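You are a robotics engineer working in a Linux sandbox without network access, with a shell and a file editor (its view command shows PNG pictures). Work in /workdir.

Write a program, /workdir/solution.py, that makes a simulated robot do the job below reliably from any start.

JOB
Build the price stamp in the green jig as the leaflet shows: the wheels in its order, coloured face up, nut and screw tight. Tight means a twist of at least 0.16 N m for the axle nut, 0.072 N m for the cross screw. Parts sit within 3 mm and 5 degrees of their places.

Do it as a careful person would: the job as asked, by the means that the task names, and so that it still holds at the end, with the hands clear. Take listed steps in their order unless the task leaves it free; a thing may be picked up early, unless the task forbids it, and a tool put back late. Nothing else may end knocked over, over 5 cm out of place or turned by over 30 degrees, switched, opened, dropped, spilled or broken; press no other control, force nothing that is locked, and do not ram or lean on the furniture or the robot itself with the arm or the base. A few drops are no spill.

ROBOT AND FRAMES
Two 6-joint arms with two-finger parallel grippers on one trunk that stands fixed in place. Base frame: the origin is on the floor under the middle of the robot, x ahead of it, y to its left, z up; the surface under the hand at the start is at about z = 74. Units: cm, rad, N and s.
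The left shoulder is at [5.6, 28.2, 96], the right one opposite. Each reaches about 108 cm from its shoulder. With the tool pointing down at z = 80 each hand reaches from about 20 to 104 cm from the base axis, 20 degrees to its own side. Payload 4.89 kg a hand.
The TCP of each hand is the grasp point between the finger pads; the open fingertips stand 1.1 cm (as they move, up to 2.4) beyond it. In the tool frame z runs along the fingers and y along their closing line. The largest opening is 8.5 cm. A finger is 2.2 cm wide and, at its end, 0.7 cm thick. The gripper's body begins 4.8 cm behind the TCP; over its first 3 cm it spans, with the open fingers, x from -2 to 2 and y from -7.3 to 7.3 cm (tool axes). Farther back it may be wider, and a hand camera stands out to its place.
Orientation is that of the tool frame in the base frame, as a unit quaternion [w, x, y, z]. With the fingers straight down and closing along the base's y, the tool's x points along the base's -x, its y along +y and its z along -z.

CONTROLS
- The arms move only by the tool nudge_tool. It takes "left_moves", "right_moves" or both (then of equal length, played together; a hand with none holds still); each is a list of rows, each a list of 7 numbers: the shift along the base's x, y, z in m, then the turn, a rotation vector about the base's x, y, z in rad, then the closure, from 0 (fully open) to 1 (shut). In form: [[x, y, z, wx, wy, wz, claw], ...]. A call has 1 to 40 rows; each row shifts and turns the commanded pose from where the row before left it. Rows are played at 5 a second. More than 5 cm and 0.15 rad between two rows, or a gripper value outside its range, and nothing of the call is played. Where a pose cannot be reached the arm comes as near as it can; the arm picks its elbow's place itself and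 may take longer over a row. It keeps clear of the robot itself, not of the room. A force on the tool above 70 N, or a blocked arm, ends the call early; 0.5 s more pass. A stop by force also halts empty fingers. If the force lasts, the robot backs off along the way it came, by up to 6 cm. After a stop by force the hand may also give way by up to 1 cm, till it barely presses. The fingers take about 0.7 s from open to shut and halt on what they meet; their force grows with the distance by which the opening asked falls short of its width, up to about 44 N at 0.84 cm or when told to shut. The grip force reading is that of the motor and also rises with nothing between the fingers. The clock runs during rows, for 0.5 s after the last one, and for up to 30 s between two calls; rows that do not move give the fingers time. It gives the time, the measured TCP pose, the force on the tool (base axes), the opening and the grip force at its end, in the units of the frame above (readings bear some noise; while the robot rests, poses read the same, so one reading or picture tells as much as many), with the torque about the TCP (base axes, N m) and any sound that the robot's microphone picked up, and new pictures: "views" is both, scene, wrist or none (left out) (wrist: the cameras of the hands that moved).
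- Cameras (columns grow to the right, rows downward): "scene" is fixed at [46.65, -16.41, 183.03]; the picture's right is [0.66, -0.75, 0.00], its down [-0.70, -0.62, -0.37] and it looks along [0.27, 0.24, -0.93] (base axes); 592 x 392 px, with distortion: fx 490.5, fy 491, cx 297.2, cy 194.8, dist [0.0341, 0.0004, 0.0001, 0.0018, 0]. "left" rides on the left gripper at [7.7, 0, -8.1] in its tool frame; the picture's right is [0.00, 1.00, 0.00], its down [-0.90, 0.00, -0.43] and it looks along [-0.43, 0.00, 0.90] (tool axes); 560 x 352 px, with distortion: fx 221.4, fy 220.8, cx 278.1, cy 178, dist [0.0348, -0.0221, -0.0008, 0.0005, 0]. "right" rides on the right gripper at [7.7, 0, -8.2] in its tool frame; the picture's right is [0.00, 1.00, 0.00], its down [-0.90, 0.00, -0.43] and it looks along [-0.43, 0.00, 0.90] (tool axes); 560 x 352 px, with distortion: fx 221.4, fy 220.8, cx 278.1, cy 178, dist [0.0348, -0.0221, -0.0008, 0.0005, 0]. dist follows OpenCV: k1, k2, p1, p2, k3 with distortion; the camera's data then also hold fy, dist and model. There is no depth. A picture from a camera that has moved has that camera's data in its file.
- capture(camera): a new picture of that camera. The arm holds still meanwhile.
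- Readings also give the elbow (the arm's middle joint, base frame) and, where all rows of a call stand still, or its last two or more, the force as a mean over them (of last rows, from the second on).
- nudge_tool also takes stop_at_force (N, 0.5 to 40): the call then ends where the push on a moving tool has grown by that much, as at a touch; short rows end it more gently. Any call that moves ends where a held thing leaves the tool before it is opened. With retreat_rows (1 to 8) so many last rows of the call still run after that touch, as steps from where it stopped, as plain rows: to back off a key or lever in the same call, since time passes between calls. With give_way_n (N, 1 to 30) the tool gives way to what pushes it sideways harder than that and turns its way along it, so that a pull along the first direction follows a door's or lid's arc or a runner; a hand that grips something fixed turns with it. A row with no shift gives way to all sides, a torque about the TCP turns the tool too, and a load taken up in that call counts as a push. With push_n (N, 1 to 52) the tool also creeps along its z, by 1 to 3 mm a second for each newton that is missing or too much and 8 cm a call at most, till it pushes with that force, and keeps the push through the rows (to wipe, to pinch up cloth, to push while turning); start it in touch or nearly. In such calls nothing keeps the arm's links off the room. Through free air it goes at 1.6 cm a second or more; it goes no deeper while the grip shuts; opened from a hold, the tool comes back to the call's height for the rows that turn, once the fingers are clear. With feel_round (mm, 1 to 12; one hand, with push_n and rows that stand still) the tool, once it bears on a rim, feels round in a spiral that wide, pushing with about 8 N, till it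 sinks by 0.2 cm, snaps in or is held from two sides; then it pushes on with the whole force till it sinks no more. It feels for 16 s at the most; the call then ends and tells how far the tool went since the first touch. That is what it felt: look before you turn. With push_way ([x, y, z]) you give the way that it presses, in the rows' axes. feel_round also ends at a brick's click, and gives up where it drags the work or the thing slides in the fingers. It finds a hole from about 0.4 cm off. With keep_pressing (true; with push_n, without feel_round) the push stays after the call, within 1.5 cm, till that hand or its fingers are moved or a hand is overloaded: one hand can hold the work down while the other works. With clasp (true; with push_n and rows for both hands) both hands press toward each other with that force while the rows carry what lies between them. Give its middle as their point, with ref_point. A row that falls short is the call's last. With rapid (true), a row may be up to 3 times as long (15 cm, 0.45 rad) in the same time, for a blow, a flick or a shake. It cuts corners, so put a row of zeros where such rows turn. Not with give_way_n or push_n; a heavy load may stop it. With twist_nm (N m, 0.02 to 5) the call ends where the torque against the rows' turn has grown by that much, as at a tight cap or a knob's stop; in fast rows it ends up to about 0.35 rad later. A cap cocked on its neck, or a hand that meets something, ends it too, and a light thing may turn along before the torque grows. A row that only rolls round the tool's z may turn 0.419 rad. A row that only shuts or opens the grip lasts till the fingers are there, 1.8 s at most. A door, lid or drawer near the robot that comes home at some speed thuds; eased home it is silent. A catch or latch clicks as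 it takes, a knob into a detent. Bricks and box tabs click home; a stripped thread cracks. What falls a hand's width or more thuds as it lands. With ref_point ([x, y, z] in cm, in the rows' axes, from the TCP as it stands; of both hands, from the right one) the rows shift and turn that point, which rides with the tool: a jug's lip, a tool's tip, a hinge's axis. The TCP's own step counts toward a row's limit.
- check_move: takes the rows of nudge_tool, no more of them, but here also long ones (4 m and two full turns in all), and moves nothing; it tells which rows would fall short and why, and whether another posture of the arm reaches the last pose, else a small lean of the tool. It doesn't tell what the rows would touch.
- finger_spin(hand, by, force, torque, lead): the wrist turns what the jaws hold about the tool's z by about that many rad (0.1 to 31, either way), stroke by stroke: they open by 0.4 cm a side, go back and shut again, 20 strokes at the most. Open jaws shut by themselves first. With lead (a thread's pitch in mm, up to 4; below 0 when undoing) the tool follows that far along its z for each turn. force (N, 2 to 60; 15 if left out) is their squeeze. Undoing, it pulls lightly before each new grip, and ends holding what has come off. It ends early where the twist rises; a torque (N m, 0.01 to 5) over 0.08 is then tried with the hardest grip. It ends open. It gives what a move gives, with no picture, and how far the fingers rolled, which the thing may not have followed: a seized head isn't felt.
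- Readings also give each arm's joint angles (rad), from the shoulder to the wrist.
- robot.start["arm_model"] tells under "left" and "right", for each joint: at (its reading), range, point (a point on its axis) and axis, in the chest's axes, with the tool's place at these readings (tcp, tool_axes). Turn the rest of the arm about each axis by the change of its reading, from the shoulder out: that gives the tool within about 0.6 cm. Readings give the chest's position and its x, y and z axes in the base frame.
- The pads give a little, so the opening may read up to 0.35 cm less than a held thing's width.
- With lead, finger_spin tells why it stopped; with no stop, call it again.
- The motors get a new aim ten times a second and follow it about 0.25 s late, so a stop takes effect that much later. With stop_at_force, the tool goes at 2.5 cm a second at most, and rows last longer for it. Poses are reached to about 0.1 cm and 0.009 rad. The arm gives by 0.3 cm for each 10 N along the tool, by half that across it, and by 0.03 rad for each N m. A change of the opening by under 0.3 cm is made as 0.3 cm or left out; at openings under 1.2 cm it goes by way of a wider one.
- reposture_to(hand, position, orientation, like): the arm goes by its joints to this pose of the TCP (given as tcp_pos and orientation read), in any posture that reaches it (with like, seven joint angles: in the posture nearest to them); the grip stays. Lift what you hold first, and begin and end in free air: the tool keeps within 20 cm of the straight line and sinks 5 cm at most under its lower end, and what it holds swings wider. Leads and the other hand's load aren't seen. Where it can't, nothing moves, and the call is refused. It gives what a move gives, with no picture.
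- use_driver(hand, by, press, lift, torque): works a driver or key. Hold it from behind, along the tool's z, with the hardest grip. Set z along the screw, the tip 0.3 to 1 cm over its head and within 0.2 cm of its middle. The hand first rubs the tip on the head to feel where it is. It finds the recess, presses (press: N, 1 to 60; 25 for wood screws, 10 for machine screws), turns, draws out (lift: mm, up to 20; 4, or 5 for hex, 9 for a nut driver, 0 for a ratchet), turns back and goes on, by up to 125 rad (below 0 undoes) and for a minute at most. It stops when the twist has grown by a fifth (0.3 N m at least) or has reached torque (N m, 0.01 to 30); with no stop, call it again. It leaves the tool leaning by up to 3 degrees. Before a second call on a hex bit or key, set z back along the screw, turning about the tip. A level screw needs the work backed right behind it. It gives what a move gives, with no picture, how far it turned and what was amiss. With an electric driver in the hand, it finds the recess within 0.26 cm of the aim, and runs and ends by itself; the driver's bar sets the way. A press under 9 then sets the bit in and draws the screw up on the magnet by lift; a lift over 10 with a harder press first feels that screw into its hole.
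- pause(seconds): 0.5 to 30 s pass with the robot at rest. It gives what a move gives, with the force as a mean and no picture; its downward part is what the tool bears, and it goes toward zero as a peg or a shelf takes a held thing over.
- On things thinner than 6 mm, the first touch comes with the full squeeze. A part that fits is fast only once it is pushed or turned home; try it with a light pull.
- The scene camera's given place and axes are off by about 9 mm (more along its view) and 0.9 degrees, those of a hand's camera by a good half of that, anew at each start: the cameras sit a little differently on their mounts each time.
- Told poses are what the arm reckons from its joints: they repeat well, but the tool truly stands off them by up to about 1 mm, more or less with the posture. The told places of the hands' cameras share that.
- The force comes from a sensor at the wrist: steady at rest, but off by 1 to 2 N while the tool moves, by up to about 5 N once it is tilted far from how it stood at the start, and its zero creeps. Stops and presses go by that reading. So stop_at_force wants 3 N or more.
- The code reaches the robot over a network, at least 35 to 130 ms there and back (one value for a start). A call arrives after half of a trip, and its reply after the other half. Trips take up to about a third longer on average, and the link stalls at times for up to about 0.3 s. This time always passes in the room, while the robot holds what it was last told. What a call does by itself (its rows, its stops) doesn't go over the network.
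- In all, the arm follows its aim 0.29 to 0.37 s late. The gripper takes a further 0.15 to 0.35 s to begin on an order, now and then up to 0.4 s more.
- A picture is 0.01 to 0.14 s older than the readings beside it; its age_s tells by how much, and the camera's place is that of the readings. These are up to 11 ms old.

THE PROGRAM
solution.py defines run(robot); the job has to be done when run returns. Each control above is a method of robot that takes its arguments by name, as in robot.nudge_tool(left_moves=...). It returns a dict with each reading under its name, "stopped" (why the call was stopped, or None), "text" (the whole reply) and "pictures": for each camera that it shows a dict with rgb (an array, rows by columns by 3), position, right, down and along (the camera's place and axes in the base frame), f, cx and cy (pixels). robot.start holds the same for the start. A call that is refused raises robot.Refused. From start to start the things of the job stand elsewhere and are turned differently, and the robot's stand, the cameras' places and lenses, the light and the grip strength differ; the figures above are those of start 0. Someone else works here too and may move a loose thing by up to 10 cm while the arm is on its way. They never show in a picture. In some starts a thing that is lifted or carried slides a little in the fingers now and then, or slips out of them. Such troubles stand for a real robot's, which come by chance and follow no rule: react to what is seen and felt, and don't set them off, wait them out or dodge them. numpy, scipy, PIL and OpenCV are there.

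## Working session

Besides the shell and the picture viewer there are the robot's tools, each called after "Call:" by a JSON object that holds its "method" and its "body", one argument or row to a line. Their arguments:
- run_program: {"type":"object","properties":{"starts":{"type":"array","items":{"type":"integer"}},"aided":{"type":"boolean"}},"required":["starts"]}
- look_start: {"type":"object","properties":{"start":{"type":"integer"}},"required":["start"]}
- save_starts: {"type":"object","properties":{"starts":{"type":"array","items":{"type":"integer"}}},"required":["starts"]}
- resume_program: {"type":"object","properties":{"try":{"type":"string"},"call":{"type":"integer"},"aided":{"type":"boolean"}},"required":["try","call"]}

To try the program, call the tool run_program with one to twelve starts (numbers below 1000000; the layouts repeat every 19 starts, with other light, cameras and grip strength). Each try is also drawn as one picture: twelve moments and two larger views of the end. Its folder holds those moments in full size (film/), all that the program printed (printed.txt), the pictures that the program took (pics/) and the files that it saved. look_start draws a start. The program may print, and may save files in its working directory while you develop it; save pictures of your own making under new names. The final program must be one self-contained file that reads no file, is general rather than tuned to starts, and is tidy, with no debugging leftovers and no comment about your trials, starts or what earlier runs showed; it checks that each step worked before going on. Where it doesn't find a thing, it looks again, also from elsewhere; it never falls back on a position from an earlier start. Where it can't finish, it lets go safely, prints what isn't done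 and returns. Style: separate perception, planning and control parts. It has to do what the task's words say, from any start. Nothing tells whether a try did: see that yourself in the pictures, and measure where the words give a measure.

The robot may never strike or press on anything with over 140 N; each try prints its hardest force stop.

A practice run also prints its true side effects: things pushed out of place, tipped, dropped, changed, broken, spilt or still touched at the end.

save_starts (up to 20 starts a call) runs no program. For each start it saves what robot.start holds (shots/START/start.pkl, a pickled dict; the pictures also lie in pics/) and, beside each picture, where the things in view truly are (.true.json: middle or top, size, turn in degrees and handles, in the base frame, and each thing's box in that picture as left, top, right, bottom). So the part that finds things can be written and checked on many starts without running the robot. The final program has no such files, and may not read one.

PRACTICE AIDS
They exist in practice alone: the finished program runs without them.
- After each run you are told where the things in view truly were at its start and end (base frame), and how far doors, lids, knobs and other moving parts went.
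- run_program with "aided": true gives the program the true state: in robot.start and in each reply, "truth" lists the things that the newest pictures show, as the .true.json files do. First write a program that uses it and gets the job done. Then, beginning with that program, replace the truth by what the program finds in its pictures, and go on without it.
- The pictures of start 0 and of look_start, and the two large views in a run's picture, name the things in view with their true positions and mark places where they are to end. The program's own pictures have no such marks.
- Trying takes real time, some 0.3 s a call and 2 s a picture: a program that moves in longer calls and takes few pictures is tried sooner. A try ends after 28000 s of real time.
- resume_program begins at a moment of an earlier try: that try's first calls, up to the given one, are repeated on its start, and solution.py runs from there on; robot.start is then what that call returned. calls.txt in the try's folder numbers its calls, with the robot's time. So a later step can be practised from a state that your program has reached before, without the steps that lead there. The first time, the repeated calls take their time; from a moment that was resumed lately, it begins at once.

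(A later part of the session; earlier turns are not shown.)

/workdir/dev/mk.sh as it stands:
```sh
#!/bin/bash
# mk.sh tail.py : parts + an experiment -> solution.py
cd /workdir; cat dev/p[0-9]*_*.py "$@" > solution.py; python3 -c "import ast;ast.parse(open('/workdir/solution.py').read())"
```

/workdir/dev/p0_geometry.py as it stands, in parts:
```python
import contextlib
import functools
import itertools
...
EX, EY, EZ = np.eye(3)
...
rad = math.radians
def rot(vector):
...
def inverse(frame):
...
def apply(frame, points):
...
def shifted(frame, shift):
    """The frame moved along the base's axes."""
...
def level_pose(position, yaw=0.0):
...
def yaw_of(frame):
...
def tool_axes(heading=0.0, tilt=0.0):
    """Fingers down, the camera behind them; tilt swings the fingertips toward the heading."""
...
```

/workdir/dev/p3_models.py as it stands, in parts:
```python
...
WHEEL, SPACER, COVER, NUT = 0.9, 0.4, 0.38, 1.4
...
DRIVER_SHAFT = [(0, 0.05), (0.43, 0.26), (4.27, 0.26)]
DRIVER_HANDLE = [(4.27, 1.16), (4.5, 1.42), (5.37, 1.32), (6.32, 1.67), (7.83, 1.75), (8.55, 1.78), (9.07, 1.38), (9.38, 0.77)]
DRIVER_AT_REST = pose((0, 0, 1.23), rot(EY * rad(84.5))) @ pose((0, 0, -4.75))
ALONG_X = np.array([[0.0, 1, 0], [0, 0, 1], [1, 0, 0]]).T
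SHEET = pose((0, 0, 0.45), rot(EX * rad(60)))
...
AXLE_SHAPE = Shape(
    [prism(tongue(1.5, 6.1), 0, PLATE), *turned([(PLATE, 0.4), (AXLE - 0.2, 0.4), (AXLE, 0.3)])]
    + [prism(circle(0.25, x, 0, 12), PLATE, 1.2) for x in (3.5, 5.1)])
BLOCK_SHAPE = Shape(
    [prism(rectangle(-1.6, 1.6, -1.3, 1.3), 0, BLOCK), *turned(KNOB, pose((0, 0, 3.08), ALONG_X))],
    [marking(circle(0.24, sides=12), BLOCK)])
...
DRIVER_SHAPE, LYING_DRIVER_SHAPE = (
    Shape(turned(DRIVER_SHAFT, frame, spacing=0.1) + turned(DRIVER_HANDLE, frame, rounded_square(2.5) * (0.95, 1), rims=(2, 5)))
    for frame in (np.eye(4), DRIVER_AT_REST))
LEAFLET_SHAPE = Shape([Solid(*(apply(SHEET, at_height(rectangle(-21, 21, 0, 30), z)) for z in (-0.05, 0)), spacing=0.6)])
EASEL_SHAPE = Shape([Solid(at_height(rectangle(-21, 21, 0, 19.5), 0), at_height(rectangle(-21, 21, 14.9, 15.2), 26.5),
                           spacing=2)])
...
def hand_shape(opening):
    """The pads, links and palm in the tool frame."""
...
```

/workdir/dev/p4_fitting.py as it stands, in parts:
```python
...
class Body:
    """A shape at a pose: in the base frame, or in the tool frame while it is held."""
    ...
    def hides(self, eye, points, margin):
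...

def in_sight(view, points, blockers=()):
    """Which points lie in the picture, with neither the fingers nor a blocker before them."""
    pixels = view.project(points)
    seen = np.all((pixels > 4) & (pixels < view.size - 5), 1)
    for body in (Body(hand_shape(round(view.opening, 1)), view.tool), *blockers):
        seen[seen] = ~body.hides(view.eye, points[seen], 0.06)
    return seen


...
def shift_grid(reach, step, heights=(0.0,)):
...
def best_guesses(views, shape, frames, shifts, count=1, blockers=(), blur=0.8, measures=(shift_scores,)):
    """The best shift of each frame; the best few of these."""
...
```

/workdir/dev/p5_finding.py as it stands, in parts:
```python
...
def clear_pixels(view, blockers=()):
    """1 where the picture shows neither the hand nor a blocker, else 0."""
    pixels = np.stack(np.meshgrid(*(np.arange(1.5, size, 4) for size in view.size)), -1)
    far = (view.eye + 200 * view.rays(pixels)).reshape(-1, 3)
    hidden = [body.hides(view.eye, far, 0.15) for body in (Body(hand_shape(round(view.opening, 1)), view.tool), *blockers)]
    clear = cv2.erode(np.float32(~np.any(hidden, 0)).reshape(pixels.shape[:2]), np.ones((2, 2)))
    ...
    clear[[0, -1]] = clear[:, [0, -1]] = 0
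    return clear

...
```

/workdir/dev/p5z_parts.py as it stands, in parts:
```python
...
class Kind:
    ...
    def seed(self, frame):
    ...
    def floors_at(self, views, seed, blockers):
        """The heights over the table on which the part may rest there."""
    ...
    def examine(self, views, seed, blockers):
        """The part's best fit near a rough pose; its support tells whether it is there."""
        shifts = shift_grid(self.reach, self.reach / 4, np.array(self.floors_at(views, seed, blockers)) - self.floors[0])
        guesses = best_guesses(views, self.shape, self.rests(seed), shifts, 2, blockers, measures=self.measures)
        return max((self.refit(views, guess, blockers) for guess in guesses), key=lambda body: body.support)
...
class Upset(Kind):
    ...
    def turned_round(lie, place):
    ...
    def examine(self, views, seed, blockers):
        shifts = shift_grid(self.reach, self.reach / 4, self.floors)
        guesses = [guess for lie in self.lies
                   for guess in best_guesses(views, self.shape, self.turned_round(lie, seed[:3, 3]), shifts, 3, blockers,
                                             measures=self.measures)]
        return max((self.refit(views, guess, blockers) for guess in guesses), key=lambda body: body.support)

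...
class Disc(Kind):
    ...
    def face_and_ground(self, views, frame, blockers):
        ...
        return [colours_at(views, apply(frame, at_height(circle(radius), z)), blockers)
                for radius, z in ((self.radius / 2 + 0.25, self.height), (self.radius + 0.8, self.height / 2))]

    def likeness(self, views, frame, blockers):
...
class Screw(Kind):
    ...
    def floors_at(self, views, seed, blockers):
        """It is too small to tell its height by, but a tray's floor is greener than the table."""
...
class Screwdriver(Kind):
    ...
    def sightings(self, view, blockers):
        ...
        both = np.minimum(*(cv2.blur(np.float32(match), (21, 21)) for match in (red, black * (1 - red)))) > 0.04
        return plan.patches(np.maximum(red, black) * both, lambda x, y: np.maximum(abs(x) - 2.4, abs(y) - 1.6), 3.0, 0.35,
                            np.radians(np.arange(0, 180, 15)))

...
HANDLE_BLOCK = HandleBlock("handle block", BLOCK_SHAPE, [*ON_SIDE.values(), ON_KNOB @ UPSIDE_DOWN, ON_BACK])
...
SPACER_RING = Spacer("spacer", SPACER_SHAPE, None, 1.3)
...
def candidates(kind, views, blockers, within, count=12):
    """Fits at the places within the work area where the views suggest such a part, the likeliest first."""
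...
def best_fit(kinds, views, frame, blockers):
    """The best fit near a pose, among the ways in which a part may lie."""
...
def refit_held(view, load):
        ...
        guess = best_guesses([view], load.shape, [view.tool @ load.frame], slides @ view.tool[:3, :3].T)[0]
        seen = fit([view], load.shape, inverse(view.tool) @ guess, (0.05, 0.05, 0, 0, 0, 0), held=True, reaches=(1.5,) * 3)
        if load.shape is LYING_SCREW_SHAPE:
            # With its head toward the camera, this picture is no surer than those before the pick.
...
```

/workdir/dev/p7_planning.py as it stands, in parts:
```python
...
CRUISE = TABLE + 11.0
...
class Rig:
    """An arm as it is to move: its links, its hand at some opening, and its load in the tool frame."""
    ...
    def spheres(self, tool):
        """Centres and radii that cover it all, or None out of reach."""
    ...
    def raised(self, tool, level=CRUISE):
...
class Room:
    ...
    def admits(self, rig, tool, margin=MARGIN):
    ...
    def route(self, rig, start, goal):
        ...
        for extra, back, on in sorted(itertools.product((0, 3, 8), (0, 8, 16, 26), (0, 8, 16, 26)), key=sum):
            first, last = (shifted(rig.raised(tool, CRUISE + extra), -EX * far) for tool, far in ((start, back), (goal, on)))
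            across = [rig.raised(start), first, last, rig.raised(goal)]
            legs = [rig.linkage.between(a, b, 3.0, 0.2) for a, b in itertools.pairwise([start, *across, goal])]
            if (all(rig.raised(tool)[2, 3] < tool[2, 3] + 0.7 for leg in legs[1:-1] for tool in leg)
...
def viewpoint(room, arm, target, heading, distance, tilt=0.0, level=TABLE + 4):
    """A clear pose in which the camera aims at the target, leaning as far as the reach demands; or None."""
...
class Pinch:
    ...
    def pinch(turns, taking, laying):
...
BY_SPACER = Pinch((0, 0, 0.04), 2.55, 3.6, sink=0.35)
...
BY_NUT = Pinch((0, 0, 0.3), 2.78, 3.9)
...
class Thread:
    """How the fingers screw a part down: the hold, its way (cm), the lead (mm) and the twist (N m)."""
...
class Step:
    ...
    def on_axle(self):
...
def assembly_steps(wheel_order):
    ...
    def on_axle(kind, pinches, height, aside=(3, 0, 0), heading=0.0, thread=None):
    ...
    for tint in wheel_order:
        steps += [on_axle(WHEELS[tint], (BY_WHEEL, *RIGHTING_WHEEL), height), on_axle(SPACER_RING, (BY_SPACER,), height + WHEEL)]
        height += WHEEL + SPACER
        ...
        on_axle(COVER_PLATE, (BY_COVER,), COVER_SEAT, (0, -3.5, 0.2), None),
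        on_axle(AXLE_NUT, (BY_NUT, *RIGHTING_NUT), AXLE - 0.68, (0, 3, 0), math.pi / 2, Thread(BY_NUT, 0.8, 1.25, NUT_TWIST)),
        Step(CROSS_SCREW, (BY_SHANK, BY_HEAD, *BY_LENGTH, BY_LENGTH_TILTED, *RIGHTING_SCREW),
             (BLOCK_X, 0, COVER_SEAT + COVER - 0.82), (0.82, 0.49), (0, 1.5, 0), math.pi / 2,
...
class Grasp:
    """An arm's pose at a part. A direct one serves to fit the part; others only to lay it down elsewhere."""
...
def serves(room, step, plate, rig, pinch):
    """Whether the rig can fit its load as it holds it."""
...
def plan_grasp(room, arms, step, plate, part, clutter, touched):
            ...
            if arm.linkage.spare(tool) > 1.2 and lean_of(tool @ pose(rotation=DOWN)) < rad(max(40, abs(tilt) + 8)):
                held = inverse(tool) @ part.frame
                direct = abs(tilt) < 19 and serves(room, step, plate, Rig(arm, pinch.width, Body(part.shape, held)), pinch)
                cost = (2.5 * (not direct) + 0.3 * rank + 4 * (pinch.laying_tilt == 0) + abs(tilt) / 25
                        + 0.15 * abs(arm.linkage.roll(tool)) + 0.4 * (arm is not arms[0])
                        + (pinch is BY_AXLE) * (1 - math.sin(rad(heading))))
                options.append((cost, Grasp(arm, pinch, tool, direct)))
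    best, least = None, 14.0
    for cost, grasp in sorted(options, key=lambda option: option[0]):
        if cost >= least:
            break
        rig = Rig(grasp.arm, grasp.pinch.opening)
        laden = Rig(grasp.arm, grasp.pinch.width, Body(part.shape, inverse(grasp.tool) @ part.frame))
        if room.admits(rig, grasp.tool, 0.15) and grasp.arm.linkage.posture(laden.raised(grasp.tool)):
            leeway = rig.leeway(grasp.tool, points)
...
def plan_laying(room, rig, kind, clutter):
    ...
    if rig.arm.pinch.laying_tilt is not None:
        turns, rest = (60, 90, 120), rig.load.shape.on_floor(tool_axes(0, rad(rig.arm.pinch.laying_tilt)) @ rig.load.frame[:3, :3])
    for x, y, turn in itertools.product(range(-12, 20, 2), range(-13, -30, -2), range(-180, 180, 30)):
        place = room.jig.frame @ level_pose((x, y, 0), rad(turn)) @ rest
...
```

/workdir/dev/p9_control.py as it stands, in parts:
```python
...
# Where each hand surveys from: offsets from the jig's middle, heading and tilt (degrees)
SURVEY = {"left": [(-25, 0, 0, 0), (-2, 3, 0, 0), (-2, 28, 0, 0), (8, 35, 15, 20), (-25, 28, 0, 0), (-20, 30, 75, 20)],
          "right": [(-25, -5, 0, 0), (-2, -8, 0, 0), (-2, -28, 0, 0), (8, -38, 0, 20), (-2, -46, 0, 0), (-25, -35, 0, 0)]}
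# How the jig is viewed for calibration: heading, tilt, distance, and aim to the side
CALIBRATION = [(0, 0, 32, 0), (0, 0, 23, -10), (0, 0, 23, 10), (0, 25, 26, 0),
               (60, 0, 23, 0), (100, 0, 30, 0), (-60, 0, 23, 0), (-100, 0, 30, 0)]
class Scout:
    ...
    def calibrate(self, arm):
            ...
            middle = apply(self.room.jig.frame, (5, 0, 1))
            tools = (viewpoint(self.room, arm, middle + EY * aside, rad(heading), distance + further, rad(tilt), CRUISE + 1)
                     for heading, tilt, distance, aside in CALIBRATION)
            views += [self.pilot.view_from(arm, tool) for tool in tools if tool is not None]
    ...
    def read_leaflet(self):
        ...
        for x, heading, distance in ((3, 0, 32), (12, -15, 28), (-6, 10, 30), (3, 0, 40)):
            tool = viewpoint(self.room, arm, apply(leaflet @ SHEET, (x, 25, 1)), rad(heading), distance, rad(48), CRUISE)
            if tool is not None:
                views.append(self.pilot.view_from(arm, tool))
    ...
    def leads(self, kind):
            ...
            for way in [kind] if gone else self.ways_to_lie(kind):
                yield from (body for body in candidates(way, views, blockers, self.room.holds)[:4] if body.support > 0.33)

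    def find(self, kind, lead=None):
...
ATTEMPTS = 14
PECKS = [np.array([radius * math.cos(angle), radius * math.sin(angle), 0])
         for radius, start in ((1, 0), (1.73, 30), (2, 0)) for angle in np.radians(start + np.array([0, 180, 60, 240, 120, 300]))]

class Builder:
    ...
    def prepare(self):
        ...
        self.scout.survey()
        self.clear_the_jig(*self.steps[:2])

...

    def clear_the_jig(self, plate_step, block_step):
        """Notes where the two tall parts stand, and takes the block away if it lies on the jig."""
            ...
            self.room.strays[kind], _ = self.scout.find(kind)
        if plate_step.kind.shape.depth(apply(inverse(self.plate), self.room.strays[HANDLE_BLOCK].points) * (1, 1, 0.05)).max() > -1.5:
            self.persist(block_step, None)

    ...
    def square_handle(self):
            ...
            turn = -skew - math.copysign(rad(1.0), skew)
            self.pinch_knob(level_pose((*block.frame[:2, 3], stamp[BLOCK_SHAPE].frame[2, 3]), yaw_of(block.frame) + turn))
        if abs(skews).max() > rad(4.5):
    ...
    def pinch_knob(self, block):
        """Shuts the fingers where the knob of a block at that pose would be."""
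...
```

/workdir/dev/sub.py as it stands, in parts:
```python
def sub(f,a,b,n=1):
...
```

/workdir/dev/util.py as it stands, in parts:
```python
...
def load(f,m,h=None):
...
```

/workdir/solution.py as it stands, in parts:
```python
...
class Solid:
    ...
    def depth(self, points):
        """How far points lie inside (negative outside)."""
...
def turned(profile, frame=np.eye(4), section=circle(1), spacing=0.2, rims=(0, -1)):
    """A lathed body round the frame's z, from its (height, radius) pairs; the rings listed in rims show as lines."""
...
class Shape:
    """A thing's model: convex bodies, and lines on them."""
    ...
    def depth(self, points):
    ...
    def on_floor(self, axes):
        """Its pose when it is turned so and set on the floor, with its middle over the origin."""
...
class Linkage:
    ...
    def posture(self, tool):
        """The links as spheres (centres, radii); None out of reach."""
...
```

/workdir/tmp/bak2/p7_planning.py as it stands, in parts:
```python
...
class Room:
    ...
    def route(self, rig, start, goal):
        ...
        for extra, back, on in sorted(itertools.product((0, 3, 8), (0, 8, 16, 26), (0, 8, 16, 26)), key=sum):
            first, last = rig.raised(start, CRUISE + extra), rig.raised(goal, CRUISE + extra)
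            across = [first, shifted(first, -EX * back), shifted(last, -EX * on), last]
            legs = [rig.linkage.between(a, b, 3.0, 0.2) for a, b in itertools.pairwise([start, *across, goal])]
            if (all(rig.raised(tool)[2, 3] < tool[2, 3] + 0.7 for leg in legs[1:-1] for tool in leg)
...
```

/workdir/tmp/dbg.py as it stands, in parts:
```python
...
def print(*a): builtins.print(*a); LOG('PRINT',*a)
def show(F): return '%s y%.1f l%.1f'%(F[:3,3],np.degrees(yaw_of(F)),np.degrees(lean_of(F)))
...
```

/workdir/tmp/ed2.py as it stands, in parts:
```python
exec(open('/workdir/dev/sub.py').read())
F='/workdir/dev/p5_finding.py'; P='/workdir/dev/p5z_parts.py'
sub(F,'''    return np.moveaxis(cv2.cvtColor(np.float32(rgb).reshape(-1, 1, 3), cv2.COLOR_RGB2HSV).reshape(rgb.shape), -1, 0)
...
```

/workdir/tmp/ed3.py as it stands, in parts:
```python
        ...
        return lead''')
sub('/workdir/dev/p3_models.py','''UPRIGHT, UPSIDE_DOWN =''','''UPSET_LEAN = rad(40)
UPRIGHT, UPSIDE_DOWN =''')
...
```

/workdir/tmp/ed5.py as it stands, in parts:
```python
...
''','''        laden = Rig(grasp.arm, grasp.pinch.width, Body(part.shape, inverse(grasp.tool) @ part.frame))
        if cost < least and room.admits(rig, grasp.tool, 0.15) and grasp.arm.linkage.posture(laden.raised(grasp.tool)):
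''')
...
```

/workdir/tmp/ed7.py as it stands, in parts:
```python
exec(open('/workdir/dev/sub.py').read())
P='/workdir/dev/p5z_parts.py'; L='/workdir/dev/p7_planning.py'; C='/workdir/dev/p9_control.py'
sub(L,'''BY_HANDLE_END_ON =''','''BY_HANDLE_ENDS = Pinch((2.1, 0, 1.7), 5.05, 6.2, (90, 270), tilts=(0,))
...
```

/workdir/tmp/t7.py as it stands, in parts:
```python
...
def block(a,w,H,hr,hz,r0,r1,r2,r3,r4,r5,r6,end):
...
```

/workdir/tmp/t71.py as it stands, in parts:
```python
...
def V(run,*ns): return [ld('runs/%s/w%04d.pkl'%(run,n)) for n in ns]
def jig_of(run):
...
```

```bash
cd /workdir; export OMP_NUM_THREADS=1; cat > tmp/ed8.py <<'E'
exec(open('/workdir/dev/sub.py').read())
G='/workdir/dev/p0_geometry.py'; M='/workdir/dev/p3_models.py'; F='/workdir/dev/p5_finding.py'; P='/workdir/dev/p5z_parts.py'; L='/workdir/dev/p7_planning.py'; C='/workdir/dev/p9_control.py'
sub(G,'''import contextlib
''','''"""Builds the price stamp in the green jig as the leaflet shows.

Perception fits solid models of the things to the edges and colours in the hand cameras' pictures.
Planning chooses viewpoints, grasps and clear ways. Control carries the steps out, checks each one,
and seeks a part anew when it has moved, slipped or not gone home.
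"""

import contextlib
''')
sub(M,'''(6.32, 1.67), (7.83, 1.75), (8.55''','''(6.32, 1.67),
                 (7.83, 1.75), (8.55''')
sub(M,'''    Shape(turned(DRIVER_SHAFT, frame, spacing=0.1) + turned(DRIVER_HANDLE''','''    Shape(turned(DRIVER_SHAFT, frame, spacing=0.1)
          + turned(DRIVER_HANDLE''')
sub(M,'''for z in (-0.05, 0)), spacing=0.6)])''','''for z in (-0.05, 0)),
                             spacing=0.6)])''')
sub(F,'''    hidden = [body.hides(view.eye, far, 0.15) for body in (Body(hand_shape(round(view.opening, 1)), view.tool), *blockers)]''',
'''    hidden = [body.hides(view.eye, far, 0.15) for body in (hand_in(view), *blockers)]''')
sub('/workdir/dev/p4_fitting.py','''def in_sight(''','''def hand_in(view):
    return Body(hand_shape(round(view.opening, 1)), view.tool)


def in_sight(''')
sub('/workdir/dev/p4_fitting.py','''    for body in (Body(hand_shape(round(view.opening, 1)), view.tool), *blockers):''','''    for body in (hand_in(view), *blockers):''')
sub(P,'''        shifts = shift_grid(self.reach, self.reach / 4, np.array(self.floors_at(views, seed, blockers)) - self.floors[0])
''','''        heights = np.array(self.floors_at(views, seed, blockers)) - self.floors[0]
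        shifts = shift_grid(self.reach, self.reach / 4, heights)
''')
sub(P,'''        shifts = shift_grid(self.reach, self.reach / 4, self.floors)
        guesses = [guess for lie in self.lies
                   for guess in best_guesses(views, self.shape, self.turned_round(lie, seed[:3, 3]), shifts, 3, blockers,
                                             measures=self.measures)]
''','''        shifts, guesses = shift_grid(self.reach, self.reach / 4, self.floors), []
        for lie in self.lies:
            frames = self.turned_round(lie, seed[:3, 3])
            guesses += best_guesses(views, self.shape, frames, shifts, 3, blockers, measures=self.measures)
''')
sub(P,'''np.maximum(abs(x) - 2.4, abs(y) - 1.6), 3.0, 0.35,
                            np.radians''','''np.maximum(abs(x) - 2.4, abs(y) - 1.6),
                            3.0, 0.35, np.radians''')
sub(P,'''(0.05, 0.05, 0, 0, 0, 0), held=True, reaches=(1.5,) * 3)''','''(0.05, 0.05, 0, 0, 0, 0), held=True,
                   reaches=(1.5,) * 3)''')
sub(L,'''            first, last = (shifted(rig.raised(tool, CRUISE + extra), -EX * far) for tool, far in ((start, back), (goal, on)))
            across = [rig.raised(start), first, last, rig.raised(goal)]
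''','''            first, last = rig.raised(start, CRUISE + extra), rig.raised(goal, CRUISE + extra)
            across = [rig.raised(start), shifted(first, -EX * back), shifted(last, -EX * on), rig.raised(goal)]
''')
sub(L,'''height), on_axle(SPACER_RING, (BY_SPACER,), height + WHEEL)]''','''height),
                  on_axle(SPACER_RING, (BY_SPACER,), height + WHEEL)]''')
sub(L,'''(0, 3, 0), math.pi / 2, Thread(BY_NUT''','''(0, 3, 0), math.pi / 2,
                Thread(BY_NUT''')
sub(L,'''                held = inverse(tool) @ part.frame
                direct = abs(tilt) < 19 and serves(room, step, plate, Rig(arm, pinch.width, Body(part.shape, held)), pinch)
''','''                laden = Rig(arm, pinch.width, Body(part.shape, inverse(tool) @ part.frame))
                direct = abs(tilt) < 19 and serves(room, step, plate, laden, pinch)
''')
sub(L,'''                options.append((cost, Grasp(arm, pinch, tool, direct)))''','''                options.append((cost, Grasp(arm, pinch, tool, direct), laden))''')
sub(L,'''    for cost, grasp in sorted(options, key=lambda option: option[0]):
        if cost >= least:
            break
        rig = Rig(grasp.arm, grasp.pinch.opening)
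        laden = Rig(grasp.arm, grasp.pinch.width, Body(part.shape, inverse(grasp.tool) @ part.frame))
        if room.admits(rig, grasp.tool, 0.15) and''','''    for cost, grasp, laden in sorted(options, key=lambda option: option[0]):
        rig = Rig(grasp.arm, grasp.pinch.opening)
        if cost < least and room.admits(rig, grasp.tool, 0.15) and''')
sub(L,'''and room.admits(rig, grasp.tool, 0.15) and grasp.arm.linkage.posture(laden.raised(grasp.tool)):''','''and room.admits(rig, grasp.tool, 0.15) and laden.spheres(laden.raised(grasp.tool)):''')
sub(L,'''        turns, rest = (60, 90, 120), rig.load.shape.on_floor(tool_axes(0, rad(rig.arm.pinch.laying_tilt)) @ rig.load.frame[:3, :3])
''','''        attitude = tool_axes(0, rad(rig.arm.pinch.laying_tilt)) @ rig.load.frame[:3, :3]
        turns, rest = (60, 90, 120), rig.load.shape.on_floor(attitude)
''')
sub(C,'''SURVEY = {"left": [(-25, 0, 0, 0), (-2, 3, 0, 0), (-2, 28, 0, 0), (8, 35, 15, 20), (-25, 28, 0, 0), (-20, 30, 75, 20)],
          "right": [(-25, -5, 0, 0), (-2, -8, 0, 0), (-2, -28, 0, 0), (8, -38, 0, 20), (-2, -46, 0, 0), (-25, -35, 0, 0)]}''',
'''SURVEY = {
    "left": [(-25, 0, 0, 0), (-2, 3, 0, 0), (-2, 28, 0, 0), (8, 35, 15, 20), (-25, 28, 0, 0), (-20, 30, 75, 20)],
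    "right": [(-25, -5, 0, 0), (-2, -8, 0, 0), (-2, -28, 0, 0), (8, -38, 0, 20), (-2, -46, 0, 0), (-25, -35, 0, 0)]}''')
sub(C,'''            tools = (viewpoint(self.room, arm, middle + EY * aside, rad(heading), distance + further, rad(tilt), CRUISE + 1)
                     for heading, tilt, distance, aside in CALIBRATION)''','''            tools = (viewpoint(self.room, arm, middle + EY * aside, rad(heading), far + further, rad(tilt), CRUISE + 1)
                     for heading, tilt, far, aside in CALIBRATION)''')
sub(C,'''            tool = viewpoint(self.room, arm, apply(leaflet @ SHEET, (x, 25, 1)), rad(heading), distance, rad(48), CRUISE)
''','''            target = apply(leaflet @ SHEET, (x, 25, 1))
            tool = viewpoint(self.room, arm, target, rad(heading), distance, rad(48), CRUISE)
''')
sub(C,'''                yield from (body for body in candidates(way, views, blockers, self.room.holds)[:4] if body.support > 0.33)
''','''                likeliest = candidates(way, views, blockers, self.room.holds)[:4]
                yield from (body for body in likeliest if body.support > 0.33)
''')
sub(C,'''PECKS = [np.array([radius * math.cos(angle), radius * math.sin(angle), 0])
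         for radius, start in ((1, 0), (1.73, 30), (2, 0)) for angle in np.radians(start + np.array([0, 180, 60, 240, 120, 300]))]''',
'''# Where a part that has caught is tried next: rings of six spots
PECKS = [rot(EZ * rad(start + turn)) @ EX * radius
         for radius, start in ((1, 0), (1.73, 30), (2, 0)) for turn in (0, 180, 60, 240, 120, 300)]''')
sub(C,'''    def clear_the_jig(self, plate_step, block_step):''','''    def clear_the_jig(self, block_step):''')
sub(C,'''self.clear_the_jig(*self.steps[:2])''','''self.clear_the_jig(self.steps[1])''')
sub(C,'''        if plate_step.kind.shape.depth(apply(inverse(self.plate), self.room.strays[HANDLE_BLOCK].points) * (1, 1, 0.05)).max() > -1.5:
''','''        footprint = apply(inverse(self.plate), self.room.strays[HANDLE_BLOCK].points) * (1, 1, 0.05)
        if AXLE_SHAPE.depth(footprint).max() > -1.5:
''')
sub(C,'''            self.pinch_knob(level_pose((*block.frame[:2, 3], stamp[BLOCK_SHAPE].frame[2, 3]), yaw_of(block.frame) + turn))''',
'''            place = (*block.frame[:2, 3], stamp[BLOCK_SHAPE].frame[2, 3])
            self.pinch_knob(level_pose(place, yaw_of(block.frame) + turn))''')
E
python tmp/ed8.py; dev/mk.sh; awk 'length>120{print FNR": "$0}' solution.py; wc -l solution.py; cat > tmp/t73.py <<'E'
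exec(open('/workdir/tmp/t71.py').read().split("if __name__")[0])
import time
bl=jig_of('040_start69')
for ns,far in (((185,187),(180,182)),((202,204),(180,182)),((155,157),(151,153)),((312,314),(308,310)),((287,289),(283,285))):
    try: c=candidates(HANDLE_BLOCK,V('040_start69',*far),bl,lambda p:True)
    except FileNotFoundError as e: print(e); continue
    b=best_fit([HANDLE_BLOCK,HANDLE_BLOCK.upset],V('040_start69',*ns),c[0].frame,bl); print(ns,c[0].middle,b.middle,show(b.frame),b.frame[:3,2],b.support)
E
python tmp/t73.py; ls runs/040_start69/w01[5-8]*
```

```text
2326 solution.py
(185, 187) [76.502 -9.982 76.483] [72.44  -7.218 75.313] [68.122 -6.365 75.242] yaw -55.49 lean 89.86 [0.824 0.567 0.003] 0.8733535408973694
(202, 204) [76.502 -9.982 76.483] [72.043 -7.461 75.311] [72.8   -3.125 75.274] yaw -55.59 lean 90.33 [-0.825 -0.565 -0.006] 0.886304497718811
(155, 157) [63.969  4.865 76.853] [65.353  4.844 75.344] [67.085  8.891 75.347] yaw -68.87 lean 90.68 [-0.933 -0.361 -0.012] 0.7482309949587851
(312, 314) [ 61.869 -14.635  76.478] [ 62.917 -14.611  75.231] [ 66.642 -12.266  75.268] yaw -103.50 lean 89.99 [-0.972  0.233  0.   ] 0.8539677262306213
(287, 289) [ 65.549 -15.028  76.608] [ 65.877 -15.187  75.791] [ 63.122 -11.774  75.424] yaw -95.60 lean 89.95 [ 0.995 -0.098  0.001] 0.8176707029342651
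runs/040_start69/w0151.pkl
runs/040_start69/w0153.pkl
runs/040_start69/w0155.pkl
runs/040_start69/w0157.pkl
runs/040_start69/w0160.pkl
runs/040_start69/w0163.pkl
runs/040_start69/w0170.pkl
runs/040_start69/w0180.pkl
runs/040_start69/w0182.pkl
runs/040_start69/w0185.pkl
runs/040_start69/w0187.pkl
```

```bash
cd /workdir; dev/mk.sh tmp/dbg.py
```

```text
(no output)
```

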